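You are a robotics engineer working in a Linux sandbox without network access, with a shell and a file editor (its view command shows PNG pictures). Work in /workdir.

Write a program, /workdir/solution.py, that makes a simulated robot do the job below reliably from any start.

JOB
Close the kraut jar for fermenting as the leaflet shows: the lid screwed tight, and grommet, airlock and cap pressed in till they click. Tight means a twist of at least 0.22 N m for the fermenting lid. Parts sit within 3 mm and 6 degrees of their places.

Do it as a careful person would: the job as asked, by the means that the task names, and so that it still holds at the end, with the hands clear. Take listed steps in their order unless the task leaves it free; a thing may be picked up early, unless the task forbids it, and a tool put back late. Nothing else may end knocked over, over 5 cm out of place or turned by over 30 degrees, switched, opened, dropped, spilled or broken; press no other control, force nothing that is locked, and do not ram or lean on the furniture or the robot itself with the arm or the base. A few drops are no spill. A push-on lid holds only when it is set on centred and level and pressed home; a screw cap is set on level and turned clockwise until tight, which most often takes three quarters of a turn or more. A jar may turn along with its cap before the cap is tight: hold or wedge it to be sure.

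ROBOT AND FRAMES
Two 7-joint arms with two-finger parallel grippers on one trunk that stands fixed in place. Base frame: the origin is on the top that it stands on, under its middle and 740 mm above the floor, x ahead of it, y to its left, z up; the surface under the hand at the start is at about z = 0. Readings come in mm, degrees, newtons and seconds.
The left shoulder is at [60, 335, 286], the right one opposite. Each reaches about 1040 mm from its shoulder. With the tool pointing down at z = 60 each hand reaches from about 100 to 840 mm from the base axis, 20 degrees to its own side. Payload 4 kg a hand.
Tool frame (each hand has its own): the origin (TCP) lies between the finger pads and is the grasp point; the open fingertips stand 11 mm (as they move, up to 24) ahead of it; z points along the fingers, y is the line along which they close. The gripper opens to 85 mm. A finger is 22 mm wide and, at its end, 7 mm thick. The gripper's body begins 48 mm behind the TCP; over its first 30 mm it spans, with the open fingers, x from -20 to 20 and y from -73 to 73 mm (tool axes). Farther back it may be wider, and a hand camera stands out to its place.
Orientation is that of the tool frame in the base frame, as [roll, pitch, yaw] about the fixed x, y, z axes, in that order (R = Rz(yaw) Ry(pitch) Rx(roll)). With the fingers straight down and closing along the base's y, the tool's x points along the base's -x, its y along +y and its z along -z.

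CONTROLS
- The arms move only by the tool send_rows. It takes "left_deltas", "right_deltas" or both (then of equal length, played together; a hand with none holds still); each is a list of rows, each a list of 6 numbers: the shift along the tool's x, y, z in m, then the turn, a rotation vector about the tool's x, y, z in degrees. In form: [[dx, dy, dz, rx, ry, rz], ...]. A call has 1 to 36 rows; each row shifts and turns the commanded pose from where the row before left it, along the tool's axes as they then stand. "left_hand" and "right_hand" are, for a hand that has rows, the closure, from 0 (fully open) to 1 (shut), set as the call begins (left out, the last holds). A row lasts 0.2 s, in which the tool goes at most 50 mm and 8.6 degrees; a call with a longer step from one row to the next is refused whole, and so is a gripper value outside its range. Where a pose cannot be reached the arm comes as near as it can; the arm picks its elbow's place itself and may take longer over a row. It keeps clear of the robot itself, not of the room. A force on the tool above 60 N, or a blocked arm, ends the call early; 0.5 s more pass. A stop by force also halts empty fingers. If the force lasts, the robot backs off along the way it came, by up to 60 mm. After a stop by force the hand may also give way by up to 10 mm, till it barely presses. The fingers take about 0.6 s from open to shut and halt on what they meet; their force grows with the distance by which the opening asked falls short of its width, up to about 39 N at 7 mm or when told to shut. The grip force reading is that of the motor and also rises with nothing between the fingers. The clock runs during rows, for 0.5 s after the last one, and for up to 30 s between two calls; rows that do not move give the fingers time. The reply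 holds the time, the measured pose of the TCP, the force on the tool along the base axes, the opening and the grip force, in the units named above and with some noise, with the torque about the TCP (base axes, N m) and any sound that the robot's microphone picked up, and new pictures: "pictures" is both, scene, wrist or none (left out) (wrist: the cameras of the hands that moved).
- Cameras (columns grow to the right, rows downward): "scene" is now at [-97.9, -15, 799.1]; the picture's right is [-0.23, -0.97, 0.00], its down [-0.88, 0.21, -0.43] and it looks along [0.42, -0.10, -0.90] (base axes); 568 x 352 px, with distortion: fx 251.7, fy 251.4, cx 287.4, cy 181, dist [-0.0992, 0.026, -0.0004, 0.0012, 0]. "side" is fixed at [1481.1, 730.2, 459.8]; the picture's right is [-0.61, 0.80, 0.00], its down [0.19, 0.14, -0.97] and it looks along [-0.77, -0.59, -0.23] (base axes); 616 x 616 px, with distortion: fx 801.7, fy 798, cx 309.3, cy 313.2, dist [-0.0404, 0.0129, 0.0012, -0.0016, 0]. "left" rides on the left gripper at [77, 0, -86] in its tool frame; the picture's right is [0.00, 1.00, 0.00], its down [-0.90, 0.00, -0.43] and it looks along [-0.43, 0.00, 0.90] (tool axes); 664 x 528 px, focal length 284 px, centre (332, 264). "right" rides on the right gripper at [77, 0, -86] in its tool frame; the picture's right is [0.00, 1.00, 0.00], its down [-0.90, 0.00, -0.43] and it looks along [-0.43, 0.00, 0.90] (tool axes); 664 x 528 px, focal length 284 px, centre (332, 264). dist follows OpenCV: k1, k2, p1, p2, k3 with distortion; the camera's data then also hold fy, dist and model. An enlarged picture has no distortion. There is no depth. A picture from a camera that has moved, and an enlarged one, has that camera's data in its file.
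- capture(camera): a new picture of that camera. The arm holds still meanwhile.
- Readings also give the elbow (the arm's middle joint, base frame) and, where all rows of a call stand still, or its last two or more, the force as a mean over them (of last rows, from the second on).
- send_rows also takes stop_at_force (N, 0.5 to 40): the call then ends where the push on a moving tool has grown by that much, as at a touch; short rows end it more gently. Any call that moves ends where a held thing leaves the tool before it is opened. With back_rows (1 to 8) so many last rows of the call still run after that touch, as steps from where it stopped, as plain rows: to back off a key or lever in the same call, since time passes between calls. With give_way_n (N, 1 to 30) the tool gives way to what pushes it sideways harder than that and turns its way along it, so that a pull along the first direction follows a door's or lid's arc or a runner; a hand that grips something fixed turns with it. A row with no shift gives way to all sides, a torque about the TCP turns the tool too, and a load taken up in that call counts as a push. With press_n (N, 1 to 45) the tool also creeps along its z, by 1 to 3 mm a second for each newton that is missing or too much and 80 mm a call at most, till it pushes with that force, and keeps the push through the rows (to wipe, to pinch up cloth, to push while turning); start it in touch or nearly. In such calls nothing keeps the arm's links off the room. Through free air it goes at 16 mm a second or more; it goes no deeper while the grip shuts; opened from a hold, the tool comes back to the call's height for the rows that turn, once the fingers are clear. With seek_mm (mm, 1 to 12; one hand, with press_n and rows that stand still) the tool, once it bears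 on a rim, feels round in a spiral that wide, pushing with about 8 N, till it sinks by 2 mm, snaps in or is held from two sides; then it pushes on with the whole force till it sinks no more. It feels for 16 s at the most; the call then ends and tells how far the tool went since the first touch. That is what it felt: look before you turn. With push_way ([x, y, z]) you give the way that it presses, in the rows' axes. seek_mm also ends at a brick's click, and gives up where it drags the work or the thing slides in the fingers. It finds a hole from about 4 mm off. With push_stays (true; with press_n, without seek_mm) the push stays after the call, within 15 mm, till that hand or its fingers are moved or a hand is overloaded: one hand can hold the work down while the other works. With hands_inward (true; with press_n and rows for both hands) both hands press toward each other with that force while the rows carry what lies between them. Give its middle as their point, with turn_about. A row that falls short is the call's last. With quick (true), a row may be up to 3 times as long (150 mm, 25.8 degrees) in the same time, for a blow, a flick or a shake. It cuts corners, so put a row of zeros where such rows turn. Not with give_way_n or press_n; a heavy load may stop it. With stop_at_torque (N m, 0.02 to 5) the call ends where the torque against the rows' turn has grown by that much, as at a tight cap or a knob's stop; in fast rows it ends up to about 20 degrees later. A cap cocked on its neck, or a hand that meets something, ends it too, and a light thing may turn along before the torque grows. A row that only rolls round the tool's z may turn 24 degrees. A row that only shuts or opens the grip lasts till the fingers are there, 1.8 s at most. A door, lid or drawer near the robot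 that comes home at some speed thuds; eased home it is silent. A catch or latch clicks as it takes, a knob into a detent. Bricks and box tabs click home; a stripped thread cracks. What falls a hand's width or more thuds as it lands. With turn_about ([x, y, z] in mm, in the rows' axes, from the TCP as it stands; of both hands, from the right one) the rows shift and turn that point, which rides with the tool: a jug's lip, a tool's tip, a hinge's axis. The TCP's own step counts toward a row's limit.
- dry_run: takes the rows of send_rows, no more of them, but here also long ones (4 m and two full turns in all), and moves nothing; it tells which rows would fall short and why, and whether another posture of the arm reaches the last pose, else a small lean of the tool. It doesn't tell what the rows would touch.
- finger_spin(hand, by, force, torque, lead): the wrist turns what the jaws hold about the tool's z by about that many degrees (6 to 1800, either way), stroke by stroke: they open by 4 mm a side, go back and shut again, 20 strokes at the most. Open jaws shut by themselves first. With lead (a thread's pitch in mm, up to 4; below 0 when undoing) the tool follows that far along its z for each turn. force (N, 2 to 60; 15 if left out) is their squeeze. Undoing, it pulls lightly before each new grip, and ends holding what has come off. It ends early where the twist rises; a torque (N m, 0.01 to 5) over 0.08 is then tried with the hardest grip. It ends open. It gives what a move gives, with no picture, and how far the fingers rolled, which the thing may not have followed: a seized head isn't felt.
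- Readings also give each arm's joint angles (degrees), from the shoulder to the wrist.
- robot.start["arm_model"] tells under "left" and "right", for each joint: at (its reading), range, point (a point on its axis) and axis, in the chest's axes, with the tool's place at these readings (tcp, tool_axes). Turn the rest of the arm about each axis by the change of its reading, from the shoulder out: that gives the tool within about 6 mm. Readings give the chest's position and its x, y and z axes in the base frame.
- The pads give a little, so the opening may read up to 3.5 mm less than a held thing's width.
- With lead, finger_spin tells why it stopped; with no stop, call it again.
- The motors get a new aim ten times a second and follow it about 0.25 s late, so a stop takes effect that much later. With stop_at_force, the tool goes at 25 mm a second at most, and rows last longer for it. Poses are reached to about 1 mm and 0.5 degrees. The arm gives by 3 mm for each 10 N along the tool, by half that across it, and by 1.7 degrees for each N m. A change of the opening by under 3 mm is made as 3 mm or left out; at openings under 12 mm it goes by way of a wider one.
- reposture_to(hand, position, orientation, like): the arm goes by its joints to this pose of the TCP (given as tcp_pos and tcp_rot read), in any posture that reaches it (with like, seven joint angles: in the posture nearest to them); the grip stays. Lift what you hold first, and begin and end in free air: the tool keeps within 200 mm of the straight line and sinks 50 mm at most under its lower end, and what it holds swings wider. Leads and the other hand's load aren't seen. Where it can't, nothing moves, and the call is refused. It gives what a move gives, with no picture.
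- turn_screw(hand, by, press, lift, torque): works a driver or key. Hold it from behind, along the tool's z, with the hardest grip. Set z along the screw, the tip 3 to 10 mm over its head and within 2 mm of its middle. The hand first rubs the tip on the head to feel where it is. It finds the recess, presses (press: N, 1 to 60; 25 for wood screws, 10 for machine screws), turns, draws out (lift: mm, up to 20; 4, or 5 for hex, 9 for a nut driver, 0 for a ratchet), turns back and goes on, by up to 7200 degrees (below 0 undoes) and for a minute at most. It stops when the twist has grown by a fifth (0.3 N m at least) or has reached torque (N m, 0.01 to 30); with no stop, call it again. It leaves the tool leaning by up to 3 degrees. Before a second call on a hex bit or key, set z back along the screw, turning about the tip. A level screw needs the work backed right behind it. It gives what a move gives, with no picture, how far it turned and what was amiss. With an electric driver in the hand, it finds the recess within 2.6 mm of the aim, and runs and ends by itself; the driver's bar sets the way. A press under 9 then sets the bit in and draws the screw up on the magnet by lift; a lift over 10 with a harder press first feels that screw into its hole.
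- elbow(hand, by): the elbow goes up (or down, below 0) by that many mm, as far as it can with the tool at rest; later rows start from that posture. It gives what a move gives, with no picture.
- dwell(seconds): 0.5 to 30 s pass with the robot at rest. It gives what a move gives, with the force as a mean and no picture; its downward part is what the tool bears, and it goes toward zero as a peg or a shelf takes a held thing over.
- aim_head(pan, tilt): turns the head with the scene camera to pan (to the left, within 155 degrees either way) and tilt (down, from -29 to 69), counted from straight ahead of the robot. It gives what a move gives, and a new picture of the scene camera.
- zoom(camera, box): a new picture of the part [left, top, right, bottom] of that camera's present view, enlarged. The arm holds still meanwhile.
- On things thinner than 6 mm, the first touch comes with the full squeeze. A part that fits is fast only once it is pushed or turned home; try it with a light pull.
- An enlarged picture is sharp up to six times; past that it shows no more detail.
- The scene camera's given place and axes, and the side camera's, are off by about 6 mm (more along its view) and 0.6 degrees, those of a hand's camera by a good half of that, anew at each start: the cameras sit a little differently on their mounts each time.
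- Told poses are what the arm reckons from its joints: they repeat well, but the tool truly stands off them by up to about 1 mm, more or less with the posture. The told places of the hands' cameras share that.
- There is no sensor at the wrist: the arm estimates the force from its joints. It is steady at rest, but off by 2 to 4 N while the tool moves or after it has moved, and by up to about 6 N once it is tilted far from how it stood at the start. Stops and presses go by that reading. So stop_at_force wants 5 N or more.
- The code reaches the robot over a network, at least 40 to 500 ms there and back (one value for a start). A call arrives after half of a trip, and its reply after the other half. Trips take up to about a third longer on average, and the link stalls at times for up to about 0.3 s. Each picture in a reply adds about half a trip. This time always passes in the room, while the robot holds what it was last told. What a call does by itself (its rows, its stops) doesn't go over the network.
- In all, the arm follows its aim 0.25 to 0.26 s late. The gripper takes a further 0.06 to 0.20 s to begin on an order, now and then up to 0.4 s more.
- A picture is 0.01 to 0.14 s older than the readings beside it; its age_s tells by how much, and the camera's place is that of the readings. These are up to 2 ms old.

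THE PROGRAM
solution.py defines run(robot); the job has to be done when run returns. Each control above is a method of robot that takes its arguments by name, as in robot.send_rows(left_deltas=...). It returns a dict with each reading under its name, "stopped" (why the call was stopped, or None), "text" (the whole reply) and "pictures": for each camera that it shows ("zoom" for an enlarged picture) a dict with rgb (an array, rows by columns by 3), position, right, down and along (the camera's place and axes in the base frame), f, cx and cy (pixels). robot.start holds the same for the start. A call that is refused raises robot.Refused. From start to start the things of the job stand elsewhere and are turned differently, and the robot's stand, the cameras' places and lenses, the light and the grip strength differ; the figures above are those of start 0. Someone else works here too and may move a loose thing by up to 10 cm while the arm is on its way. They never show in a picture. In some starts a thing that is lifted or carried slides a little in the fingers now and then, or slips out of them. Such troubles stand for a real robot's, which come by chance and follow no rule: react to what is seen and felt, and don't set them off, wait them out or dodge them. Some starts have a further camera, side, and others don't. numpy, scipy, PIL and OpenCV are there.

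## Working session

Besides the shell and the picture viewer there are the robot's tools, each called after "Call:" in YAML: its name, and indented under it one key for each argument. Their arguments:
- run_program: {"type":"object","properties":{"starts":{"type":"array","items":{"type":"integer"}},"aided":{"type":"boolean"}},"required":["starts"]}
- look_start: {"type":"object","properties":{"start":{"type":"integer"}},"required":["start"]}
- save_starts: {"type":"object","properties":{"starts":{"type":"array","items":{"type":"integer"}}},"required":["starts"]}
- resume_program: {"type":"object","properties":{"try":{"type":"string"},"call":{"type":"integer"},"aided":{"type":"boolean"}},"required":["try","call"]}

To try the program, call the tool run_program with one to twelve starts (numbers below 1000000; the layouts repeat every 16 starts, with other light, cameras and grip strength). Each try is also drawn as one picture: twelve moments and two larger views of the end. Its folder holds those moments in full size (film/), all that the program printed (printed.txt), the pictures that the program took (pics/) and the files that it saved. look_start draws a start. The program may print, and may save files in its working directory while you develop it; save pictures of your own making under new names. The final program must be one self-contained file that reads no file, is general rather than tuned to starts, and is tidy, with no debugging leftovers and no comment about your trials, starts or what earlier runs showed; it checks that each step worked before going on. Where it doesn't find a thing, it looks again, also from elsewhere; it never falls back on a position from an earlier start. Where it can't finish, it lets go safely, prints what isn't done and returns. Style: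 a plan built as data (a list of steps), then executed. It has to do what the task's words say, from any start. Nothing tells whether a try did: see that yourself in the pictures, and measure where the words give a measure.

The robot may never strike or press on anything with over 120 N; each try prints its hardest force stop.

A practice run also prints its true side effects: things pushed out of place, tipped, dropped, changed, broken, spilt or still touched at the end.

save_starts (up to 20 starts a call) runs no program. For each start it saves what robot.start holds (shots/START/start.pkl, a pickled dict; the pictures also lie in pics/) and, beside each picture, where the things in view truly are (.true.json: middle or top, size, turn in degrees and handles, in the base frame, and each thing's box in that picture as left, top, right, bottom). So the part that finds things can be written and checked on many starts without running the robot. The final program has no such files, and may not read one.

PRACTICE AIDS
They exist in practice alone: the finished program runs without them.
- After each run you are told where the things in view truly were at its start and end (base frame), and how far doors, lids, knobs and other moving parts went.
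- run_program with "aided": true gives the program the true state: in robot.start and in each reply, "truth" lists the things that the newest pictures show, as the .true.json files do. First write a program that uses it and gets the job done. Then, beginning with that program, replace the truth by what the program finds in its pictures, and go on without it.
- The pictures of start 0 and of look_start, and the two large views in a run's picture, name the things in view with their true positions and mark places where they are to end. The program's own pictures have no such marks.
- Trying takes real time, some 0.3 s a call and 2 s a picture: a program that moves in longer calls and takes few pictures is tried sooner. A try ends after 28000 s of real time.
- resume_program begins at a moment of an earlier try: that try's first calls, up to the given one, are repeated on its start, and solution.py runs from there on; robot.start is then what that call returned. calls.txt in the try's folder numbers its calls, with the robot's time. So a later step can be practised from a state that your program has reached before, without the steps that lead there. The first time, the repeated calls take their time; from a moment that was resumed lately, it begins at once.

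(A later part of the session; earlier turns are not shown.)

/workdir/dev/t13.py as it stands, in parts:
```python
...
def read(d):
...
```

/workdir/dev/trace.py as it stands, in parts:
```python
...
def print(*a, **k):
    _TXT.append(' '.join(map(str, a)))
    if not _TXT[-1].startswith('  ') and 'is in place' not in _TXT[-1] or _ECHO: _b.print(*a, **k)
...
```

```bash
cd /workdir; mkdir -p dev/good069; cp dev/p[0-9]*.py dev/good069/; cat dev/p8_job.py
```

```text
# ----------------------------------------------------------------------------- the job

@dataclass(frozen=True)
class Step:
    """One picture of the leaflet: a part goes onto another. The heights are those of the part's underside."""

    part: Thing
    onto: Thing
    mouth: float              # the top of all that is already on the jar
    rests: float              # where the part comes to rest by itself
    home: float               # where it has to end
    fasten: Callable = None   # what brings it from the one to the other
    tips_above: float = 0.0   # the fingertips stay above this, and the part drops the rest of the way
    let_go_at: float = 0.0    # so it does from this height, where the arm would jolt the jar by landing it
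    press_gap: float = 0.0    # the opening with which the fingertips press on its top
    clicks: bool = False
    seek: float = 0.0         # how widely it may feel about for its hole
    play: float = 4.0         # how far off the axis it may end
    stray: float = 4.0        # farther off than this, it is taken up and put on again


class Job(Crew):
    """Carries out steps: each round it does whatever the state of the part calls for."""

    ROUNDS = 30
    ATTEMPTS = 4
    PITCH = 4.0                      # of the jar's thread
    DITHER = (0.0, -0.6, -0.3, 0.5)  # how far beside the axis a part is aimed, try by try, once it has stood on a rim

    def __init__(self, robot):
        super().__init__(robot)
        self.last_seen, self.misses, self.dead_ends, self.attempts = {}, 0, 0, 0
        self.checked, self.fast, self.screwed = False, False, 0.0

    def carry_out(self, step):
        self.link.clicks, self.dead_ends, self.attempts, self.checked, self.fast = 0, 0, 0, False, False
        for _ in range(self.ROUNDS):
            try:
                if self.advance(step):
                    return True
            except (Setback, self.refusal) as setback:
                print(f"{step.part.name}: {setback}")
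                self.withdraw(step)
        return False

    def advance(self, step):
        part, room = step.part, self.room
        if self.active.part is part:
            self.deliver(self.active, step)
        elif part not in room.where:
            self.search(part, self.last_seen.get(part, room.where[JAR].p))
        elif part not in room.stack:
            self.take(step)
        elif not self.checked:
            self.check_seat(step)
        elif self.is_home(step):
            return True
        elif self.attempts == self.ATTEMPTS:
            raise Stuck(f"the {part.name} does not go home")
        else:
            self.attempts, self.checked = self.attempts + 1, False
            step.fasten(self, step)
        return False

    def withdraw(self, step):
        """After a setback: bring the hand back into free air, and mark where a lost part left it."""
        arm, part = self.active, step.part
        try:
            if arm.part is None and part not in self.room.where and part not in self.last_seen:
                self.last_seen[part] = arm.pose.p
                if np.linalg.norm((arm.pose.p - self.room.where[JAR].p)[:2]) < 110:
                    self.expect_on_jar(step)
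            if arm.part is None and arm.way_out is not None:
                arm.open_to(max(arm.gap, part.grip.width) + 6)
            arm.back_out()
        except (Setback, self.refusal) as setback:
            print(f"{part.name}: {setback}")

    def expect_on_jar(self, step):
        self.room.where[step.part] = Pose(vec(*self.room.where[step.onto].p[:2], step.rests))
        self.room.stack.append(step.part)
        self.checked, self.fast, self.screwed = False, False, 0.0

    # ---- taking

    @staticmethod
    def ready_to_put(part, held, allowance=0.0):
        """Whether a part that is held like this can go onto the jar."""
        return angle_between(held.z, -UP) < (92 if part is CUP else 18) + allowance

    def lowest(self, step, held):
        """How low the part's underside is carried."""
        tips = held.local([(x, 0, tip_reach(step.part.grip.width)) for x in (-11, 11)])[:, 2].min()
        return max(step.home - 3, step.tips_above - tips, step.let_go_at)

    def way_to_jar(self, step, arm, start, held):
        lowest = self.lowest(step, held)
        goal = Pose(vec(*self.known(arm, JAR).p[:2], lowest))
        return way_to_put(self.room, arm, start, step.part, held, goal, step.mouth + 45 - lowest)

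    def way_to_table(self, part, arm, start, held, tilt):
        hand_on_top = Pose(R=turn(-UP * bearing(held.R[2])))
        for drop, place in product((0, 6), free_places(self.room, arm, part)[:36:12]):
            goal = (part.shape.resting(place, tilt) @ hand_on_top).shifted(UP * drop)
            reach = way_to_put(self.room, arm, start, part, held, goal, 70)
            if reach is not None:
                return reach
        return None

    def plan_take(self, step):
        """A grasp from which the part can go straight onto the jar, or else to a better place on the table."""
        part, room = step.part, self.room
        pose = room.where[part]
        slight, steep = ((0, 20, -20, 40, -40) if part is CUP else (0, 15, -15)), (0, 15, -15, 30, -30, 45, -45, 58, -58)
        options = [(slight, 18, None), (steep, 18, part.tilts[0]), (slight, 8, None), (steep, 8, part.tilts[0])]
        for leans, slack, tilt in options + [(steep, 12, 90)] * (90 in part.tilts):
            ways = []
            for reach in ways_to_take(room, part, pose, leans, slack):
                held = reach.tool.inverse() @ pose
                askew = 0 if tilt is None else abs(angle_between(held.z, -UP) - tilt)
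                if self.ready_to_put(part, held) if tilt is None else askew < 62:
                    ways.append((reach.cost + askew, reach, held))
            for _, reach, held in sorted(ways, key=lambda way: way[0])[:8]:
                arm, start = reach.arm, reach.posture
                if room.route(arm, arm.posture, start, hand_cloud(reach.opening)) and (
                        self.way_to_jar(step, arm, start, held) if tilt is None
                        else self.way_to_table(part, arm, start, held, tilt)):
                    return reach
        self.last_seen[part], self.dead_ends = room.where.pop(part).p, self.dead_ends + 1
        raise (Setback if self.dead_ends < 3 else Stuck)(f"there is no way to take the {part.name}")

    def take(self, step):
        part, room = step.part, self.room
        planned, reach = room.where[part], self.plan_take(step)
        arm = reach.arm
        arm.open_to(reach.opening)
        self.travel(reach)
        if self.measure(arm, part) <= 0.45:
            self.last_seen[part] = room.where.pop(part).p
            raise Setback("it is no longer where it was")
        pose = self.known(arm, part)
        change = room.where[part].carry(part.shape.middle) - planned.carry(part.shape.middle)
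        if np.linalg.norm(change) > 6 or angle_between(pose.z, planned.z) > 8:
            return
        arm.way_out = pose @ planned.inverse() @ reach.hover
        arm.move(arm.way_out)
        if arm.move(pose @ planned.inverse() @ reach.tool, pace=5, stop_at_force=8):
            arm.back_out()
            self.check_neighbours(arm, part)
            raise Setback("the fingers met something on the way down")
        arm.grip(part, pose)
        del room.where[part]
        self.misses = 0
        self.last_seen.pop(part, None)
        arm.back_out()

    def check_neighbours(self, arm, part):
        place = self.room.where[part].p
        near = [thing for thing in ON_TABLE if thing in self.room.where and thing not in self.room.stack
                and np.linalg.norm(self.room.where[thing].p - place) < 190]
        for thing in [thing for thing in near if self.measure(arm, thing) <= 0.45]:
            self.search(thing, self.room.where[thing].p)

    # ---- putting

    def on_axis(self, arm, step, height):
        """The tool pose, near the present one, that holds the part upright over its seat with its underside at a height."""
        R = turn_onto(arm.aim.R @ arm.held.z, UP) @ arm.aim.R
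        seat = self.known(arm, step.onto).carry(UP * step.onto.shape.height) + R[:, 0] * self.DITHER[self.misses % 4]
        return Pose(vec(*seat[:2], height) - R @ arm.held.p, R)

    def deliver(self, arm, step):
        """Carry the held part over its seat and line it up there, till it stays put in the fingers."""
        part = step.part
        ready = self.misses < 4 and self.ready_to_put(part, arm.held, 8)
        reach = ready and self.way_to_jar(step, arm, arm.posture, arm.held)
        if not reach:
            return self.set_down(arm)
        self.travel(reach)
        arm.way_out = reach.hover
        self.measure_in_hand(arm)
        from_above = step.onto is not JAR and reach.tool.z[2] < -0.8
        if step.onto is not JAR and self.ready_to_put(part, arm.held, 8):
            over = self.on_axis(arm, step, step.mouth + 25)
            arm.move(over.shifted(-60 * unit(over.R[:, 0] * [1, 1, 0])) if from_above else over)
            self.measure(arm, step.onto)
        for _ in range(3):
            if not self.ready_to_put(part, arm.held, 8):
                return arm.back_out()
            arm.way_out, before = self.on_axis(arm, step, step.mouth + 45), arm.held
            arm.move(self.on_axis(arm, step, step.mouth + 22))
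            arm.move(self.on_axis(arm, step, step.mouth + 8), pace=5, stop_at_force=8)
            self.measure_in_hand(arm, step.onto if from_above else None)
            if np.linalg.norm(arm.held.p - before.p) < 1.5 and angle_between(arm.held.z, before.z) < 2.5:
                break
        self.insert(arm, step)

    def insert(self, arm, step):
        """Lower the held part along the axis till it rests, push it on its way, and let go."""
        def stands_high(by):
            return touched and (arm.pose @ arm.held).p[2] > max(lowest, step.rests) + by

        lowest = self.lowest(step, arm.held)
        arm.move(self.on_axis(arm, step, step.mouth + 6), pace=2, stop_at_force=8)
        touched = arm.move(self.on_axis(arm, step, lowest), pace=2, stop_at_force=6)
        for _ in range(3):
            if step.clicks and (step.seek or self.misses > 1) and stands_high(2):
                arm.press(9, splay=0)
        if step.seek and stands_high(step.mouth - step.rests - 2.5):
            arm.press(9, splay=0, seek_mm=step.seek)
        if stands_high(4):
            self.misses += 1
            raise Setback("it stands on a rim")
        arm.let_go()
        self.expect_on_jar(step)
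        arm.back_out()

    def set_down(self, arm):
        """Put the held part on a free place of the table, as near to upright as the hand can turn it."""
        part, shape = arm.part, arm.part.shape
        self.measure_in_hand(arm)
        for tilt in part.tilts:
            reach = self.way_to_table(part, arm, arm.posture, arm.held, tilt)
            if reach is not None:
                break
        else:
            raise Setback(f"there is no place for the {part.name}")
        goal = reach.tool @ arm.held
        self.travel(reach)
        self.measure_in_hand(arm)
        R = turn_onto(reach.tool.R @ arm.held.z, goal.z) @ reach.tool.R
        tool = Pose(goal.p - R @ arm.held.p, R)
        arm.way_out = tool.shifted(UP * 70)
        arm.move(arm.way_out)
        if not arm.move(tool.shifted(UP * 12), pace=5, stop_at_force=8):
            arm.move(tool.shifted(-UP * 3), pace=2, stop_at_force=6)
        arm.let_go()
        self.learn(arm, part, shape.resting(goal.carry(shape.middle), tilt, bearing(goal.z)))
        arm.back_out()

    # ---- checking and making fast

    def misfit(self, step):
        """How far a part on the jar is off the axis, how much it leans, and how far its high side is above home."""
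        pose, shape = self.room.where[step.part], step.part.shape
        aside = np.linalg.norm((pose.carry(shape.middle) - self.room.where[JAR].p)[:2])
        return aside, angle_between(pose.z, UP), pose.p[2] + shape.radius * np.hypot(*pose.z[:2]) - step.home

    def check_seat(self, step):
        """Look at a part on the jar. If it is not there or not on its way home, it has to be fetched again."""
        part = step.part
        score = self.inspect(part, (step.home, step.mouth))
        aside, lean, high = self.misfit(step)
        self.checked = True
        if part is not self.room.stack[-1]:
            return
        if score < 0.45:
            self.room.stack.remove(part)
            self.last_seen[part] = self.room.where.pop(part).p
            raise Setback("it is not on the jar")
        if not self.is_home(step) and (step.fasten is None or aside > step.stray or lean > 14):
            self.room.stack.remove(part)
            raise Setback(f"it sits {aside:.1f} mm off the middle, {lean:.0f} degrees askew and {high:.1f} mm high")

    def is_home(self, step):
        aside, lean, high = self.misfit(step)
        loose = step.rests == step.home
        held = self.link.clicks > 0 if step.clicks else self.fast or loose
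        lenience = 0.3 * self.attempts
        return held and aside < step.play + lenience and lean < 4.5 and abs(high) < (7 if loose else 2.2) + lenience

    def hover_over(self, thing, tips, gap, dislike=lambda reach: abs(reach.posture[6])):
        """Bring the hand upright over a thing; gives the pose in which its tips are at a place beside its axis."""
        arm = self.active
        place = self.known(arm, thing).p * [1, 1, 0] + tips + UP * tip_reach(gap)
        cloud, solids = hand_cloud(gap), self.room.solids(arm, self.room.stack)
        reaches = [self.room.reach(arm, Pose(place, hand_axes(yaw)), Pose(place + UP * 45, hand_axes(yaw)), cloud, solids)
                   for yaw in YAWS]
        reach = min(filter(None, reaches), default=None,
                    key=lambda r: r.cost + 0.1 * np.abs(r.posture - arm.posture).sum() + dislike(r))
        if reach is None:
            raise Setback(f"the {arm.side} hand does not get over the jar")
        self.travel(reach)
        arm.way_out = reach.hover
        return reach.tool

    def centre(self, step):
        """Shut the fingers over the jar's axis on the top of the stem, which draws the plate and its load there."""
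        arm, room = self.active, self.room
        off = (room.where[PLATE].p - room.where[JAR].p) * [1, 1, 0]
        tool = self.hover_over(JAR, UP * (step.home + 35.5), 12, lambda reach: 300 * abs(unit(off) @ reach.tool.R[:, 0]))
        opening = 17 + 2 * np.linalg.norm(off)
        arm.open_to(opening)
        if arm.move(tool, pace=5, stop_at_force=8):
            raise Setback("the fingers met something on the way down")
        arm.open_to(10)
        arm.open_to(opening)
        for thing in {PLATE, WEIGHT} & set(room.stack):
            room.where[thing] = room.where[thing].shifted(-off)
        arm.back_out()

    def press_home(self, step):
        """Press on the part's top with the fingertips, harder step by step; on a leaning ring, on its high side."""
        arm, part = self.active, step.part
        top, axis = step.home + part.shape.height, self.room.where[part].z
        lopsided = part.grip.beside > 0 and angle_between(axis, UP) > 2.2
        gap, aside = (0.0, -part.grip.beside * unit(axis * [1, 1, 0])) if lopsided else (step.press_gap, 0.0)
        tool = self.hover_over(part, aside + UP * top, gap)
        arm.open_to(gap)
        if not arm.move(tool.shifted(UP * (step.rests - step.home + 8)), pace=5, stop_at_force=8):
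            arm.move(tool.shifted(-UP * 2), pace=2, stop_at_force=8)
        high = np.inf
        for force in range(9, 46, 4 if step.clicks else 9):
            arm.press(force)
            was_down, high = high < 1, arm.pose.p[2] - tip_reach(arm.gap) - top
            if self.link.clicks > 0 if step.clicks else was_down:
                break
        self.room.where[part].p[2], self.fast = step.home + max(high, 0), high < 2.5 and not lopsided
        for lighter in (0.6 * force, 6):
            arm.press(lighter)
        arm.back_out()

    def screw_tight(self, step):
        """Take the lid by its knob and turn it clockwise till the twist is well over what is asked.
        If it binds short of the thread's end, it is turned harder, which draws the seal down."""
        arm, part = self.active, step.part
        knob = self.room.where[part].p[2] + part.grip.level - part.grip.bite
        tool = self.hover_over(part, UP * (knob + 1), part.grip.width)
        arm.open_to(part.grip.width + 14)
        if arm.move(tool, pace=5, stop_at_force=8):
            raise Setback("the fingers met something on the way down")
        self.spin(arm, 90, 0.45)
        for torque in (0.45, 0.6, 0.6, 0.6, 0.75, 0.75):
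            self.fast = self.spin(arm, 720, torque)
            if not self.fast or self.screwed > step.rests - step.home - 1:
                break
        if self.fast:
            self.room.where[part].p[2] = step.home
        arm.way_out = arm.aim.shifted(UP * 50)
        arm.open_to(part.grip.width + 14)
        arm.back_out()

    def spin(self, arm, by, torque):
        """Turn the lid, and tell whether the twist rose to the torque. The hand first follows its fingers onto
        the knob's middle, as each grip from beside it would jolt the jar and shift the plate inside."""
        arm.open_to(0)
        across = arm.aim.R[:, 1]
        arm.move(arm.aim.shifted(across * (across @ (arm.pose.p - arm.aim.p))))
        reply = self.link.call("finger_spin", hand=arm.side, by=by, force=30, torque=torque, lead=self.PITCH)
        arm.aim = arm.pose
        self.screwed += self.PITCH * reply["fingers rolled"] / 360
        return "rose to the torque" in str(reply["stopped"])

    def clear_hands(self):
        """Put down what is still held, and take both arms away from the work."""
        for arm in sorted(self.arms, key=lambda arm: arm is not self.active):
            for _ in range(2):
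                if arm.part is not None:
                    self.try_to(self.set_down, arm)
                self.try_to(self.park, arm)

    def try_to(self, action, arm):
        try:
            action(arm)
        except (Setback, self.refusal) as setback:
            print(setback)


SEAT_PLATE = Step(PLATE, JAR, mouth=135, rests=85, home=85, fasten=Job.centre, play=1.2, stray=12)
PLAN = [
    SEAT_PLATE,
    Step(WEIGHT, PLATE, mouth=135, rests=89, home=89, tips_above=131, play=14),
    replace(SEAT_PLATE, play=0.8),  # the weight may shift the plate as it lands
    Step(SEAL, JAR, mouth=135, rests=132.5, home=126, fasten=Job.press_home, press_gap=67),
    replace(SEAT_PLATE, play=1.6),  # and so may the press on the seal
    Step(LID, SEAL, mouth=138, rests=128, home=122, fasten=Job.screw_tight, let_go_at=131),
    Step(GROMMET, LID, mouth=160, rests=151, home=150, fasten=Job.press_home, tips_above=160.5, clicks=True, seek=4),
    Step(CUP, GROMMET, mouth=170, rests=151.5, home=150, fasten=Job.press_home, press_gap=25, clicks=True, seek=4),
    Step(BELL, CUP, mouth=220, rests=185, home=185, tips_above=222),
    Step(CAP, CUP, mouth=220, rests=211.5, home=210.5, fasten=Job.press_home, clicks=True),
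]


def run(robot):
    job, left = Job(robot), list(PLAN)
    try:
        job.get_ready()
        while left and job.carry_out(left[0]):
            print(f"the {left.pop(0).part.name} is in place")
    except Exception as trouble:  # whatever ends the job, the hands still have to come clear
        print(f"giving up: {trouble}")
    job.clear_hands()
    print("not done: " + ", ".join(step.part.name for step in left) if left else "the jar is closed")
```

```bash
cd /workdir; cat dev/p0_head.py dev/p2b_parts.py dev/p7_crew.py
```

```text
"""Close the kraut jar: plate, weight, seal, lid, grommet, airlock cup, bell and cap, in the leaflet's order.

Lengths are in mm, angles in degrees and forces in N. Things are found by colour and measured by fitting their
outlines to the edges in the pictures. The list PLAN near the end holds the steps that run() carries out.
"""

import heapq
from copy import copy
from dataclasses import dataclass, replace
from functools import cached_property
from itertools import product
from typing import Callable

import cv2
import numpy as np
from scipy.optimize import least_squares
from scipy.spatial.transform import Rotation



# ----------------------------------------------------------------------------- the things of the job

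@dataclass(frozen=True)
class Grip:
    """Where the fingers take a part: the height on its axis, the width there and how far the tips reach past.
    A ring is taken by its wall, beside the axis, and rubber squashes between the pads."""

    level: float
    width: float
    bite: float
    beside: float = 0.0
    squashes: float = 0.0


@dataclass(frozen=True, eq=False)
class Thing:
    """A thing's look: colour holds ranges of hue, saturation and brightness; tilts are the ways it can rest."""

    name: str
    shape: Shape
    colour: tuple
    tilts: tuple = (0,)
    grip: Grip = None
    dark_hole: bool = False

    @property
    def loose(self):
        return self.grip is not None


SOFT = "soft"
WHITE = ((-60, 300), (0, 0.22), (0.85, 3))
JAR = Thing("jar", Prism(square(44, 20.5), 85, [ring(37, 135), ring(41, 135), ring(37, 106)], foot=False),
            ((-55, 4), (0.2, 0.9), (0.3, 1.6)))
LEAFLET = Thing("leaflet", Board(420, 151, 265), WHITE)
BLOCK = Thing("block", Prism(square(35), 24, [ring(5.75, 24)]), ((20, 32), (0.5, 0.7), (0.6, 1.25)), dark_hole=True)
PLATE = Thing("plate", Round((0, 0), (33, 0), (33, 4), (6, 4, SOFT), (6, 38.5), (4.5, 40), (0, 40)),
              WHITE, (0, 128), Grip(28, 12, 10))
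WEIGHT = Thing("weight", Round((7, 0), (21, 0), (21, 26), (7, 26)),
               ((14, 31), (0.56, 0.95), (0.4, 1.2)), (0, 90), Grip(20, 42, 6), dark_hole=True)
SEAL = Thing("seal", Round((32.5, 0), (35.5, 0), (35.5, 9.5, SOFT), (41, 9.5), (41, 11.5), (32.5, 11.5)),
             ((16, 34), (0.66, 1), (1.0, 3)), (0, 180), Grip(9, 10.8, 6, beside=35.6))
LID = Thing("lid", Round((42, 0), (47, 0), (47, 20), (23, 20), (23, 38), (10.2, 38), (8.9, 36.5), (8.9, 17), (42, 17)),
            ((75, 140), (0.25, 1), (0.2, 1.5)), (0, 180), Grip(30, 46, 7.5))
GROMMET = Thing("grommet", Round((5, 0), (7, 0), (8, 1), (8, 10, SOFT), (14, 10), (14, 20), (6.9, 20), (5.3, 18.5, SOFT)),
                ((-60, 300), (0, 1), (0, 0.48)), (0, 90, 180), Grip(15, 28, 3.5, squashes=10))
CUP = Thing("cup", Round((0, 0), (3.8, 0), (5, 1.2), (5, 20), (19, 20), (19, 69.2), (18.2, 70, SOFT), (16.8, 70, SOFT),
                         (16, 69.2), (16, 23), (5, 23), (5, 62), (3.5, 63.5, SOFT), (0, 63.5)),
            ((-60, 300), (0, 0.26), (0.6, 3)), (90, 180), Grip(47, 38, 12))
BELL = Thing("bell", Round((8.5, 0), (10.9, 0), (10.9, 30.7), (9.7, 32), (0, 32), (0, 29), (8.5, 29)),
             ((35, 56), (0.52, 1), (0.7, 3)), (0, 90, 180), Grip(26, 22, 6))
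CAP = Thing("cap", Round((19.5, 0), (23, 0), (23, 11.7), (21.8, 13), (0, 13), (0, 10), (19.5, 10)),
            ((-12, 17), (0.62, 1), (0.5, 3)), (0, 180), Grip(7, 46, 5))
ON_TABLE = (LID, SEAL, CAP, BELL, PLATE, CUP, GROMMET, BLOCK, WEIGHT)


# ----------------------------------------------------------------------------- getting about and looking

class Crew:
    """Both arms in their room: how they get about, and how they find and measure things."""

    def __init__(self, robot):
        self.link, self.refusal, self.head = Link(robot), robot.Refused, Mount()
        self.arms = [Arm(self.link, side) for side in ("right", "left")]
        self.room, self.active = Room(self.arms), self.arms[0]
        self.offsets = {arm: np.zeros(3) for arm in self.arms}

    def follow_route(self, arm, posture, tool=None):
        barred = []
        while len(barred) < 4:
            trip = (arm, arm.posture, posture, hand_cloud(arm.gap, arm.part, arm.held), [arm.part], barred)
            way = self.room.route(*trip) or self.room.route(*trip, margin=12)
            if way is None:
                break
            for node in way:
                if not arm.swing(node, tool if node is posture else None):
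                    barred.append((arm.posture, node))
                    break
            else:
                return
        raise Setback(f"the {arm.side} arm has no clear way")

    def park(self, arm):
        if np.abs(arm.posture - self.room.parking(arm)).max() > 5:
            arm.back_out()
            self.follow_route(arm, self.room.parking(arm))

    def travel(self, reach):
        """Bring an arm to a hover pose. Only one arm is out at a time."""
        if reach.arm is not self.active:
            self.park(self.active)
        self.active = reach.arm
        self.follow_route(reach.arm, reach.posture, reach.hover)

    def lookout(self, arm, place, yaw):
        tool = Pose(place, hand_axes(yaw))
        return self.room.reach(arm, tool, tool, hand_cloud(85), self.room.solids(arm), least=20)

    def tour(self, place, count, arms=None, target=None):
        """Take an arm to up to count lookouts over a place, each turned well away from the others
        and with a free sight of the target, if there is one."""
        inward = unit((self.room.where[JAR].p - place) * [1, 1, 0])
        for shift in (0 * UP, UP * 60, inward * 80 + UP * 40, inward * 160 + UP * 80, inward * 260 + UP * 100):
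            left = [self.lookout(arm, place + shift, yaw) for arm in arms or self.arms for yaw in YAWS[::2]]
            left = [reach for reach in filter(None, left)
                    if target is None or reach.sight(target, self.room.solids(reach.arm)) > 3]
            if left:
                break
        while left and count:
            reach = min(left, key=lambda r: r.cost + 0.1 * np.abs(r.posture - r.arm.posture).sum())
            left.remove(reach)
            if self.room.route(reach.arm, reach.arm.posture, reach.posture, hand_cloud(85)):
                self.travel(reach)
                yield reach.arm
                left = [r for r in left if r.arm is reach.arm and angle_between(r.tool.R[:, 0], reach.tool.R[:, 0]) > 85]
                count -= 1

    def look_from_head(self, pan):
        return View(self.link.call("aim_head", pan=pan, tilt=58)["pictures"]["scene"], self.head)

    def round_the_jar(self, arm, height, turns):
        """Take an arm over the jar, with its camera at these turns from the arm's own direction."""
        jar = self.room.where[JAR].p
        for extra in turns:
            for change in (0, 25, -25):
                reach = self.lookout(arm, jar + UP * height, bearing(jar - arm.chain.shoulder) + extra + change)
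                if reach is not None and self.room.route(arm, arm.posture, reach.posture, hand_cloud(85)):
                    self.travel(reach)
                    yield
                    break

    @staticmethod
    def tuck_in(arm):
        """Take an elbow that stands out straight inward, away from what is beside the robot. The hand rides along."""
        chain, tool = arm.chain, arm.pose
        first, second = arm.posture[:2] * chain.signs[:2]
        upper, side = chain.upper * turn(UP * first) @ turn((0, second, 0)) @ UP, np.copysign(1, second)
        outward = upper[1] * np.sign(chain.shoulder[1])
        for x, y in np.linspace(upper[:2], (max(upper[0], 30), 0), 4)[1:] if outward > 10 else ():
            moved = vec(x, y, np.sqrt(chain.upper ** 2 - x ** 2 - y ** 2))
            posture = chain.complete(bearing(side * moved), side * angle_between(moved, UP),
                                     tool.shifted(moved - upper), arm.posture)
            if posture is not None:
                arm.swing(posture)

    def unfold(self, arm):
        """Swing the arm out of its first posture, with the elbow inside and the hand kept low on the way."""
        self.tuck_in(arm)
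        goal = self.room.aloft(arm, 470, 20)
        highest = max(tool.p[2] for tool in arm.chain.place([arm.posture, goal])[2])
        for posture in np.linspace(arm.posture, goal, 2 + int(np.abs(goal - arm.posture)[:6].max() / 30))[1:]:
            while arm.chain.place([posture])[2][0].p[2] > highest + 1:
                posture += vec(0, 0, 0, 1, 0, -1, 0) * np.sign(posture)
            arm.swing(posture)

    def get_ready(self):
        for _ in range(3):
            try:
                return self.survey()
            except (Setback, self.refusal) as setback:
                print(setback)
        raise Stuck("the arms do not get round the table")

    def survey(self):
        """Find the jar, the leaflet and the parts, and learn how each hand's camera sits."""
        room = self.room
        for arm in sorted(self.arms, key=lambda arm: arm is not self.active):
            self.unfold(arm)
            room.marks.append(arm.pose.p[:2])
            arm.swing(room.parking(arm))
            arm.look()
        overviews, wide, close = [], [], {arm: [] for arm in self.arms}
        for pan in (0, -40, 40):
            overviews.append(self.look_from_head(pan))
            jar = jar_place(overviews[-1:])
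            if jar is not None:
                break
        else:
            jar = jar_place([arm.last_view for arm in self.arms])
        if jar is None:
            raise Stuck("the jar is not to be seen")
        room.note(JAR, Pose(jar))
        for arm in self.arms:
            wide += [arm.look() for _ in self.round_the_jar(arm, 380, (-135, -45, 45, 135))]
        room.note(JAR, Pose(jar_place(wide + overviews)))
        leaflet = find_leaflet(overviews + wide, room.where[JAR].p)
        leaflet = leaflet or find_leaflet([self.look_from_head(pan) for pan in (-40, 40)] + wide, room.where[JAR].p)
        if leaflet is not None:
            room.note(LEAFLET, leaflet)
        for arm in self.arms[::-1]:
            for _ in self.round_the_jar(arm, 220, (135, 15, -105) if arm is self.arms[1] else (-105, 15, 135)):
                wide.append(arm.look())
                close[arm].append(arm.look_closely(room.where[JAR].p + UP * 100, 80))
        self.take_stock(wide, close)

    def take_stock(self, wide, close):
        room, groups = self.room, {}
        for arm in self.arms:
            calibrate_by_fingers(arm.mount, wide)
        for thing in ON_TABLE:
            found = [s for view in wide for s in sightings(view, thing, thing.tilts[:1], self.accounted(view, thing))]
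            group = agreed(found, thing.shape)
            if len(group) >= 3:
                groups[thing] = group
                room.where[thing] = max(group, key=lambda s: s.score).pose
        jars = {}
        for arm in self.arms:
            calibrate(arm.mount, [(thing.shape, group) for thing, group in groups.items() if thing.tilts[0] == 0])
            jars[arm] = fit_jar(close[arm], room.where[JAR].p)
        room.note(JAR, Pose(np.mean([jar.p for jar in jars.values()], 0), jars[self.arms[0]].R))
        self.offsets = {arm: jar.p - room.where[JAR].p for arm, jar in jars.items()}
        for thing, group in groups.items():
            room.note(thing, best_fit(thing, group)[1])

    def accounted(self, view, thing):
        """The mask of what other things, whose places are known, cover in a picture."""
        mask = np.zeros(view.rgb.shape[:2], np.uint8)
        for other, pose in self.room.where.items():
            if other is not thing:
                border = np.ones((5, 5) if other is LEAFLET else (1, 1))
                mask |= cv2.dilate(view.cover(other.shape, pose).astype(np.uint8), border)
        return mask > 0

    def search(self, thing, near):
        """Look for a thing on the table from one lookout after another, the nearest first."""
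        room = self.room
        room.where.pop(thing, None)
        self.active.open_to(85)
        grid = np.mgrid[150:800:210, -330:331:220, 0:1].reshape(3, -1).T.astype(float)
        grid = grid[room.beyond_known(grid) < 120]
        for place in [near * [1, 1, 0], *sorted(grid, key=lambda place: np.linalg.norm(place - near))]:
            views = [arm.look() for arm in self.tour(place + UP * 290, 3)]
            found = [s for view in views for s in sightings(view, thing, thing.tilts, self.accounted(view, thing))]
            for _ in range(2):
                group = agreed(found, thing.shape)
                if group:
                    middle = group[0].pose.carry(thing.shape.middle)
                    if self.make_sure(thing, middle, group):
                        return
                    found = [s for s in found if np.linalg.norm(s.pose.carry(thing.shape.middle) - middle) > 22]
        raise Stuck(f"the {thing.name} is not to be found")

    def make_sure(self, thing, middle, hints):
        """Look at a hinted place from close by and from several sides, and note the thing if it rests there."""
        views = [arm.look_closely(middle, thing.shape.radius + 40) for arm in self.tour(middle + UP * 130, 3, target=middle)]
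        found = [s for view in views
                 for s in sightings(view, thing, thing.tilts, self.accounted(view, thing), near=middle, within=40)]
        found = found or [Sighting(view, hint.pose, hint.score) for view in views for hint in hints]
        if found:
            score, pose = best_fit(thing, found)
            if score > 0.55:
                self.room.note(thing, pose)
        return thing in self.room.where

    def known(self, arm, thing):
        """A thing's pose as this arm reckons it."""
        return self.room.where[thing].shifted(self.offsets[arm])

    def learn(self, arm, thing, pose):
        self.room.where[thing] = pose.shifted(-self.offsets[arm])

    def screens(self, arm, thing):
        """The things that may hide parts of a thing from this arm's camera."""
        place = self.room.where[thing].p
        near = [other for other, pose in self.room.where.items()
                if other not in (thing, LEAFLET, arm.part) and np.linalg.norm((pose.p - place)[:2]) < 130]
        in_hand = [(arm.part.shape, arm.pose @ arm.held)] if arm.part else []
        return [(other.shape, self.known(arm, other)) for other in near] + in_hand

    def measure(self, arm, thing):
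        """Measure a thing anew from where the arm stands; tell how well the picture bears it out."""
        shape, pose, screens = thing.shape, self.known(arm, thing), self.screens(arm, thing)
        view = arm.look_closely(pose.carry(shape.middle), max(shape.radius, shape.height / 2) + 22)
        if pose.p[2] > 60:
            fit = fit_raised([view], shape, pose, screens, play=0.3)
            score, sight = match(view, thing, fit, screens), unit(fit.p - view.camera.p) * [1, 1, 0]
            # A flat view tells little of depth, so along it the fit is mostly set aside.
            fit = fit.shifted(0.7 * (sight @ sight) * ((pose.p - fit.p) @ sight) * sight)
        else:
            score, fit = best_rest([view], thing, [pose], 8, screens)
        if score > 0.45:
            self.learn(arm, thing, fit)
        return score

    def measure_in_hand(self, arm, seat=None):
        """Measure the held part anew. A seat under it is fitted to the same picture, so that both share its errors."""
        shape = arm.part.shape
        view = arm.look_closely((arm.pose @ arm.held).carry(shape.middle), max(shape.radius, shape.height / 2) + 18)
        score, held = fit_in_hand(view, arm.part, arm.held)
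        if score > 0.55:
            arm.held = held
        if seat is not None:
            screens = self.screens(arm, seat)
            fit = fit_raised([view], seat.shape, self.known(arm, seat), screens, play=0.02, reach=3)
            if edge_support(view, seat.shape, fit, screens) > 0.72:
                self.learn(arm, seat, fit)
        return score

    def inspect(self, part, ledges):
        """Measure a part on the jar from two sides; tell how well the pictures bear it out. If it is not
        where it was put, it may stand aside on one of the ledges (heights)."""
        arm, shape = self.active, part.shape
        pose, screens = self.known(arm, part), self.screens(arm, part)
        arm.open_to(85)
        top = max(135, pose.p[2] + shape.height)
        views = [arm.look_closely(pose.carry(shape.middle), max(shape.radius, shape.height / 2) + 22)
                 for _ in self.tour(vec(*pose.p[:2], top + 60), 2, [arm])]
        if not views:
            raise Setback(f"the {arm.side} hand does not get over the jar")
        fits, shaded = [], part is not self.room.stack[-1]
        for start, reach in [(pose, 5)] + [(Pose(vec(*pose.p[:2], z)), reach) for z in ledges for reach in (10, 28)]:
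            fit = fit_raised(views, shape, start, screens, reach=reach)
            fits.append((np.mean([edge_support(view, shape, fit, screens) if shaded else match(view, part, fit, screens)
                                  for view in views]), fit))
            if fits[-1][0] > 0.68:
                break
        score, pose = max(fits, key=lambda fit: fit[0])
        if score > 0.45:
            self.learn(arm, part, pose)
        return score
```

```bash
cd /workdir; cat dev/trace.py; ls runs | tail -15; ls runs/069* | head -30; python - <<'E'
import json,glob
f=sorted(glob.glob('shots/0/pics/*.true.json'))[0]
print(open(f).read()[:1500])
E
```

```text
# ===== DEV TRACE =====
import pickle as _pk, time as _tm, traceback as _tb
np.set_printoptions(precision=1, suppress=True, linewidth=200)
_run = run; _CAP = 650; _PICS = 45
import builtins as _b
_TXT = []
def print(*a, **k):
    _TXT.append(' '.join(map(str, a)))
    if not _TXT[-1].startswith('  ') and 'is in place' not in _TXT[-1] or _ECHO: _b.print(*a, **k)
_ECHO = False
class _Rec:
    def __init__(s, robot):
        s.r, s.Refused, s.start, s.log, s.t = robot, robot.Refused, robot.start, [], 0
        s.log.append(('start', {}, s.pack(robot.start)))
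    def pack(s, r):
        r = dict(r)
        r['pictures'] = {k: dict(p, rgb=None) for k, p in (r.get('pictures') or {}).items()}
        return r
    def __getattr__(s, name):
        def f(**k):
            if len(s.log) > _CAP or (name == 'capture' and sum(l[0] == 'capture' for l in s.log) > _PICS): raise RuntimeError('dev cap')
            try: r = getattr(s.r, name)(**k)
            except s.Refused as e:
                s.log.append((name, k, str(e))); print('   REFUSED', name, e); raise
            s.log.append((name, k, s.pack(r))); s.t = r.get('t', s.t)
            h = k.get('hand') or ('left' if 'left_deltas' in k else 'right')
            if r.get('stopped') or r.get('heard') or 'press_n' in k or name == 'finger_spin':
                print('     #%d %s %s%s' % (len(s.log) - 1, name, 'press %s ' % k['press_n'] if 'press_n' in k else '', r[h + '_tcp_pos']), 'F', r[h + '_wrist_force'], 'gap', r[h + '_finger_gap'], r.get('heard') or '', r.get('fingers rolled') or '', str(r.get('stopped') or '')[:90])
            return r
        return f
_R = [None]
def _pp(p): return '%s tilt %.1f' % (p.p, angle_between(p.z, UP))
def _wrap(cls, name, after):
    f = getattr(cls, name)
    def g(self, *a, **k):
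        r = f(self, *a, **k); after(self, r, *a, **k); return r
    setattr(cls, name, g)
def _say(*a): print('  #%d t%.0f' % (len(_R[0].log) - 1, _R[0].t), *a)
def _stock(s, r, *a):
    for th, p in s.room.where.items(): _say('stock', th.name, p.carry(th.shape.middle), round(bearing(p.z if abs(p.z[2]) < .9 else p.R[:, 0])))
    _say('offsets', [(a.side, s.offsets[a], a.mount.error) for a in s.arms])
_wrap(Crew, 'take_stock', _stock)
_m = Crew.measure
def _measure(s, arm, th):
    old = s.known(arm, th); r = _m(s, arm, th); _say('measure', arm.side, th.name, '%.2f' % r, _pp(s.known(arm, th)), 'change', s.known(arm, th).p - old.p); return r
Crew.measure = _measure
_h = Crew.measure_in_hand
def _hand(s, arm, seat=None):
    old = arm.held; was = seat and s.known(arm, seat).p; r = _h(s, arm, seat); _say('in hand', arm.part.name, '%.2f' % r, 'slid', arm.held.p - old.p, 'tipped', old.step_to(arm.held)[3:], 'gap', arm.gap, *(('seat', s.known(arm, seat).p - was) if seat else ())); return r
Crew.measure_in_hand = _hand
_wrap(Crew, 'inspect', lambda s, r, part, *a: _say('inspect', part.name, '%.2f' % r, _pp(s.known(s.active, part)), 'from jar', (s.room.where[part].p - s.room.where[JAR].p)[:2]))
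_wrap(Crew, 'make_sure', lambda s, r, th, m, g: _say('make sure', th.name, m, r and _pp(s.room.where[th])))
_wrap(Job, 'plan_take', lambda s, r, st: _say('plan', st.part.name, r.arm.side, 'cost %.0f lean %.0f open %.0f' % (r.cost, angle_between(r.tool.z, -UP), r.opening), r.posture.round()))
_wrap(Job, 'set_down', lambda s, r, arm: _say('set down'))
_wrap(Arm, 'grip', lambda s, r, part, pose: _say('grip', part.name, s.gap, s.reading('grip_force'), s.pose.p, s.held.p))
def run(robot):
    global _ECHO; _ECHO = type(robot).__name__ == 'Fake'
    rec = _R[0] = _Rec(robot); t0 = _tm.process_time()
    try: _run(rec)
    except Exception: _tb.print_exc(file=__import__('sys').stdout)
    finally:
        if type(robot).__name__ != 'Fake': _pk.dump(rec.log, open('rec.pkl', 'wb')); open('trace.txt', 'w').write('\n'.join(_TXT))
        print('calls', len(rec.log), 'robot t', rec.t, 'cpu %.0f' % (_tm.process_time() - t0), 'heard', [(i, l[2]['heard']) for i, l in enumerate(rec.log) if isinstance(l[2], dict) and l[2].get('heard')])
066_start176
067_start176
068_start156
069_start166
069_start170
069_start176
069_start177
069_start178
069_start179
069_start180
069_start181
069_start182
069_start183
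069_start184
069_start185
runs/069_start166:
calls.txt
film
film.png
pics
printed.txt
rec.pkl
solution.py
trace.txt

runs/069_start170:
calls.txt
film
film.png
pics
printed.txt
rec.pkl
solution.py
trace.txt

runs/069_start176:
calls.txt
film
film.png
pics
printed.txt
rec.pkl
solution.py
trace.txt

{"time_s": 0.0, "things": [{"name": "stemmed press plate", "centre": [653.0, 164.0, 20.0], "size": [66.0, 66.0, 40.0], "yaw": -170.0, "tilt": 0, "foot_top_z": [0.0, 40.0], "box": [306, 292, 341, 323]}, {"name": "stoneware weight", "centre": [666.0, -51.0, 13.0], "size": [43.0, 43.0, 26.0], "yaw": -132.0, "tilt": 0, "foot_top_z": [0.0, 26.0], "box": [193, 304, 221, 320]}, {"name": "lip seal", "centre": [470.0, -209.0, 6.0], "size": [83.0, 83.0, 12.0], "yaw": 5.0, "tilt": 0, "foot_top_z": [0.0, 12.0], "box": [54, 186, 111, 238]}, {"name": "airlock bell", "centre": [284.0, -23.0, 16.0], "size": [22.0, 22.0, 32.0], "yaw": -47.0, "tilt": 0, "foot_top_z": [0.0, 32.0], "box": [156, 57, 186, 82]}, {"name": "fermenting lid", "centre": [547.0, -61.0, 19.0], "size": [95.0, 95.0, 38.0], "yaw": 113.0, "tilt": 0, "foot_top_z": [0.0, 38.0], "box": [157, 229, 219, 285]}, {"name": "rubber grommet", "centre": [29.0, -151.0, 10.0], "size": [28.0, 28.0, 20.0], "yaw": -166.0, "tilt": 0, "foot_top_z": [0.0, 20.0]}, {"name": "airlock cup", "centre": [479.0, 106.0, 19.0], "size": [39.0, 39.0, 70.0], "yaw": 65.0, "tilt": 90, "foot_top_z": [0.0, 39.0], "box": [260, 204, 303, 244]}, {"name": "airlock cap", "centre": [180.0, 49.0, 7.0], "size": [47.0, 47.0, 13.0], "yaw": -87.0, "tilt": 0, "foot_top_z": [0.0, 13.0]}, {"name": "fermenting jar leaflet", "centre": [576.0, -380.0, 133.0], "size": [420.0, 193.0, 265.0], "yaw": 177.0, "tilt": 0, "foot_top_z": [0.0, 265.0], "box": [0, 142, 102, 420]}, {"name": 
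```

```bash
cd /workdir; cat dev/p5_arm.py; cat dev/probe_spin.py
```

```text
# ----------------------------------------------------------------------------- the arms

class Setback(Exception):
    """Something did not work out, and the step has to be taken up again."""


class Stuck(Exception):
    """The job cannot be finished."""


class Chain:
    """The joints of one arm: where its links stand at given angles, and which angles reach a pose."""

    def __init__(self, model, chest):
        self.at, self.limits = np.array(model["at"]), np.array(model["range"])
        self.points = chest.carry(model["point"])
        self.axes = np.array([chest.R @ unit(np.array(axis)) for axis in model["axis"]])
        self.tool = chest @ Pose(model["tcp"], np.array(model["tool_axes"]).T)
        points, axes, tools = self.place(np.zeros((1, 7)))
        self.signs = np.sign([axes[0, joint, 1 if joint % 2 else 2] for joint in range(7)])
        self.upright_tool = tools[0].R
        self.shoulder = vec(*points[0, 0, :2], points[0, 1, 2])
        self.upper, self.fore, self.hand = np.diff(np.r_[points[0, 1::2, 2], tools[0].p[2]])

    def place(self, postures):
        """For each posture: a point and the axis of every joint, and the tool's pose."""
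        R, shift = np.tile(np.eye(3), (len(postures), 1, 1)), np.zeros((len(postures), 3))
        points, axes = [], []
        for point, axis, change in zip(self.points, self.axes, (np.asarray(postures) - self.at).T):
            points.append(R @ point + shift)
            axes.append(R @ axis)
            R = R @ Rotation.from_rotvec(np.outer(change, axis), degrees=True).as_matrix()
            shift = points[-1] - R @ point
        return np.stack(points, 1), np.stack(axes, 1), [Pose(*frame) @ self.tool for frame in zip(shift, R)]

    def margin(self, posture):
        return float(np.minimum(posture - self.limits[:, 0], self.limits[:, 1] - posture).min())

    def solve(self, tool, swivel=0.0, like=np.zeros(7)):
        """Elbow-up angles for a tool pose, or None; swivel turns the upper arm out of the wrist's direction."""
        wrist = tool.p - tool.z * self.hand - self.shoulder
        first = wrap(bearing(wrist) + swivel)
        out = wrist @ heading(first)
        cosine = (wrist @ wrist + self.upper ** 2 - self.fore ** 2) / (2 * self.upper * np.hypot(out, wrist[2]))
        if abs(cosine) > 1:
            return None
        return self.complete(first, bearing((wrist[2], out)) - np.degrees(np.arccos(cosine)), tool, like)

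    def complete(self, first, second, tool, like):
        """The angles for a tool pose with the upper arm's bearing and lean given, or None beyond the joints' ranges."""
        R = turn(UP * first) @ turn((0, second, 0))
        fore = R.T @ (tool.p - tool.z * self.hand - self.shoulder) - UP * self.upper
        third, fourth = bearing(fore), angle_between(UP, fore)
        rest = (R @ turn(UP * third) @ turn((0, fourth, 0))).T @ tool.R @ self.upright_tool.T
        fifth, sixth, seventh = bearing(rest[:, 2]), angle_between(UP, rest[:, 2]), bearing(rest[2] * [-1, 1, 0])
        postures = [wrap(vec(first, second, third, fourth, fifth + flip, sixth * side, seventh + flip)) * self.signs
                    for flip, side in ((0, 1), (180, -1))]
        return min((q for q in postures if self.margin(q) > 4), key=lambda q: np.abs(q - like).sum(), default=None)

    def swivel(self, posture):
        wrist = self.place([posture])[0][0, 5] - self.shoulder
        return wrap(posture[0] * self.signs[0] - bearing(wrist))


class Link:
    """The robot with its newest readings. clicks counts the fits heard to snap home, less those heard to pop out."""

    def __init__(self, robot):
        self.robot, self.readings, self.clicks = robot, dict(robot.start), 0

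    def call(self, control, **arguments):
        reply = getattr(self.robot, control)(**arguments)
        self.readings.update(reply)
        heard = str(reply.get("heard", ""))
        self.clicks += heard.count("snap") - heard.count("pop")
        return reply


class Arm:
    """One arm with its gripper and camera. aim is the pose last commanded, way_out the pose in free air that it
    went in from, and held the pose of the part in its fingers, in the tool frame."""

    STILL = [0.0] * 6
    GIVE = 0.6    # mm by which the aim lies deeper than the tool for each newton that it presses
    SPLAY = 0.25  # the share of a downward push that the yielding joints turn outward

    def __init__(self, link, side):
        self.link, self.side, self.mount = link, side, Mount()
        chest = Pose(link.readings["chest position"], np.array(link.readings["chest axes"]).T)
        self.chain = Chain(link.readings["arm_model"][side], chest)
        self.aim, self.way_out, self.part, self.held, self.last_view = self.pose, None, None, None, None

    def reading(self, name):
        return np.array(self.link.readings[f"{self.side}_{name}"], float)

    @property
    def pose(self):
        return Pose(self.reading("tcp_pos"), Rotation.from_euler("xyz", self.reading("tcp_rot"), degrees=True).as_matrix())

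    @property
    def posture(self):
        return self.reading("joint angles")

    @property
    def gap(self):
        return float(self.reading("finger_gap"))

    def still_holds(self):
        width = self.part.grip.width
        return self.reading("grip_force") > 2 and 0.4 * width < self.gap < width + 15

    def outcome(self, reply):
        """Why a call ended early, if it did. A lost part is a setback."""
        stopped = reply["stopped"]
        if stopped:
            self.aim = self.pose
        if self.part is not None and not self.still_holds():
            part, self.part = self.part, None
            raise Setback(f"the {part.name} left the fingers")
        return stopped

    def send(self, rows, **options):
        return self.outcome(self.link.call("send_rows", **{f"{self.side}_deltas": rows}, **options))

    def rows_to(self, target, pace):
        step = self.aim.step_to(target)
        count = int(max(1, np.ceil(np.linalg.norm(step[:3]) / pace), np.ceil(np.linalg.norm(step[3:]) / 6)))
        frames = [self.aim.nudged(step * row / count).R for row in range(count)]
        return [np.r_[R.T @ step[:3] / 1000 / count, R.T @ step[3:] / count].tolist() for R in frames]

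    def move(self, target, pace=30.0, stop_at_force=None):
        """Go straight to a pose. With stop_at_force, tell whether a touch ended the way."""
        options = {"stop_at_force": stop_at_force} if stop_at_force else {}
        for _ in range(8):
            rows, rest = self.rows_to(target, pace), self.aim.step_to(target)
            self.aim = self.aim.nudged(rest * min(1, 36 / len(rows)))
            stopped = self.send(rows[:36], **options)
            if stopped and stop_at_force and "as was asked" in stopped:
                return True
            if stopped and "left the tool" not in stopped:
                raise Setback(f"the {self.side} arm was {stopped}")
            if not stopped and len(rows) <= 36:
                if stop_at_force or np.linalg.norm(self.pose.p - target.p) < 2.5:
                    return False
                self.aim = self.pose
        raise Setback(f"the {self.side} arm does not get on")

    def swing(self, posture, tool=None):
        """Go straight in the joints to a posture in free air, and tell whether the robot allowed it.
        Short hops keep it from taking ways of its own."""
        for stride in (35 if self.part else 60, 12):
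            change = np.abs(posture - self.posture) * np.r_[np.ones(6), 0.7 if self.part else 0.2]
            hops = np.linspace(self.posture, posture, 2 + int(change.max() / stride))[1:]
            tools = self.chain.place(hops)[2]
            try:
                for hop, pose in zip(hops, tools[:-1] + [tool or tools[-1]]):
                    reply = self.link.call("reposture_to", hand=self.side, position=pose.p.tolist(),
                                           orientation=roll_pitch_yaw(pose.R), like=hop.tolist())
                    self.aim = pose
                    stopped = self.outcome(reply)
                    if stopped and "left the tool" not in stopped:
                        raise Setback(f"the {self.side} arm was {stopped}")
                return True
            except self.link.robot.Refused:
                continue
        return False

    def open_to(self, gap):
        self.send([self.STILL], **{f"{self.side}_hand": float(np.clip(1 - gap / 85, 0, 1))})

    def grip(self, part, pose):
        """Shut the fingers on a part that rests at a pose; they draw it to their middle."""
        grip = part.grip
        self.open_to(0)
        if not grip.width - grip.squashes - 4.5 < self.gap < grip.width + 3:
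            raise Setback(f"the fingers shut to {self.gap:.0f} mm and not on the {part.name}")
        held = self.pose.inverse() @ pose
        aside = held.carry(UP * grip.level)[1]
        self.part, self.held = part, held.shifted(vec(0, np.sign(aside) * grip.beside - aside, 0))

    def let_go(self):
        part, self.part = self.part, None
        self.open_to(max(self.gap, part.grip.width) + 10)

    def back_out(self):
        if self.way_out is not None:
            way_out, self.way_out = self.way_out, None
            self.move(way_out)

    def press(self, force, splay=SPLAY, **options):
        """Push down with a force, which stays on until the next move. Aiming inward keeps side loads off the work."""
        way = unit(splay * unit((self.chain.shoulder - self.pose.p) * [1, 1, 0]) - UP)
        self.send([self.STILL] * 5, press_n=force, push_way=(way @ self.aim.R).tolist(), **options)
        self.aim = Pose(self.pose.p + way * self.GIVE * force, self.aim.R)

    def look(self):
        picture = self.link.call("capture", camera=self.side)["pictures"][self.side]
        self.last_view = View(picture, self.mount, self.pose, self.gap)
        return self.last_view

    def look_closely(self, point, radius):
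        """An enlarged picture of what lies within a radius of a point."""
        wide, camera = self.last_view, self.pose @ self.last_view.tool.inverse() @ self.last_view.camera
        half = np.minimum(max(45, radius * wide.f / camera.local(point)[2]) / wide.size[1], 0.5) * wide.size
        middle = np.clip(wide.project(point, camera), half, wide.size - half)
        box = np.r_[middle - half, middle + half].round().astype(int).tolist()
        return View(self.link.call("zoom", camera=self.side, box=box)["pictures"]["zoom"], self.mount, self.pose, self.gap)
import numpy as np
from scipy.spatial.transform import Rotation
class P:
    def __init__(s,robot):
        s.r=robot; s.s=dict(robot.start)
        s.h=min(('left','right'),key=lambda h:s.s[h+'_tcp_pos'][2])
    def c(s,name,**k):
        r=getattr(s.r,name)(**k); s.s.update(r); return r
    def g(s,n): return np.array(s.s[s.h+'_'+n],float)
    def R(s): return Rotation.from_euler('xyz',s.g('tcp_rot'),degrees=True).as_matrix()
    def rows(s,rows,**k): return s.c('send_rows',**{s.h+'_deltas':rows},**k)
    def gap(s,g,n=1): return s.rows([[0]*6]*n,**{s.h+'_hand':float(1-g/85)})
    def shift(s,d): return s.rows([list(s.R().T@np.array(d)/1000)+[0,0,0]])
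    def show(s,tag):
        t={x['name'].split()[-1]:x for x in s.r.capture(camera='scene')['truth']}
        print(tag,s.g('tcp_pos'),'F',s.g('wrist_force'),'T',s.g('ft_torque')[2],'gap',s.g('finger_gap'),'|',*['%s %d,%d,%d y%d'%(n,*t[n]['centre'],t[n]['yaw']) for n in('jar','plate','weight','lid') if n in t])
```

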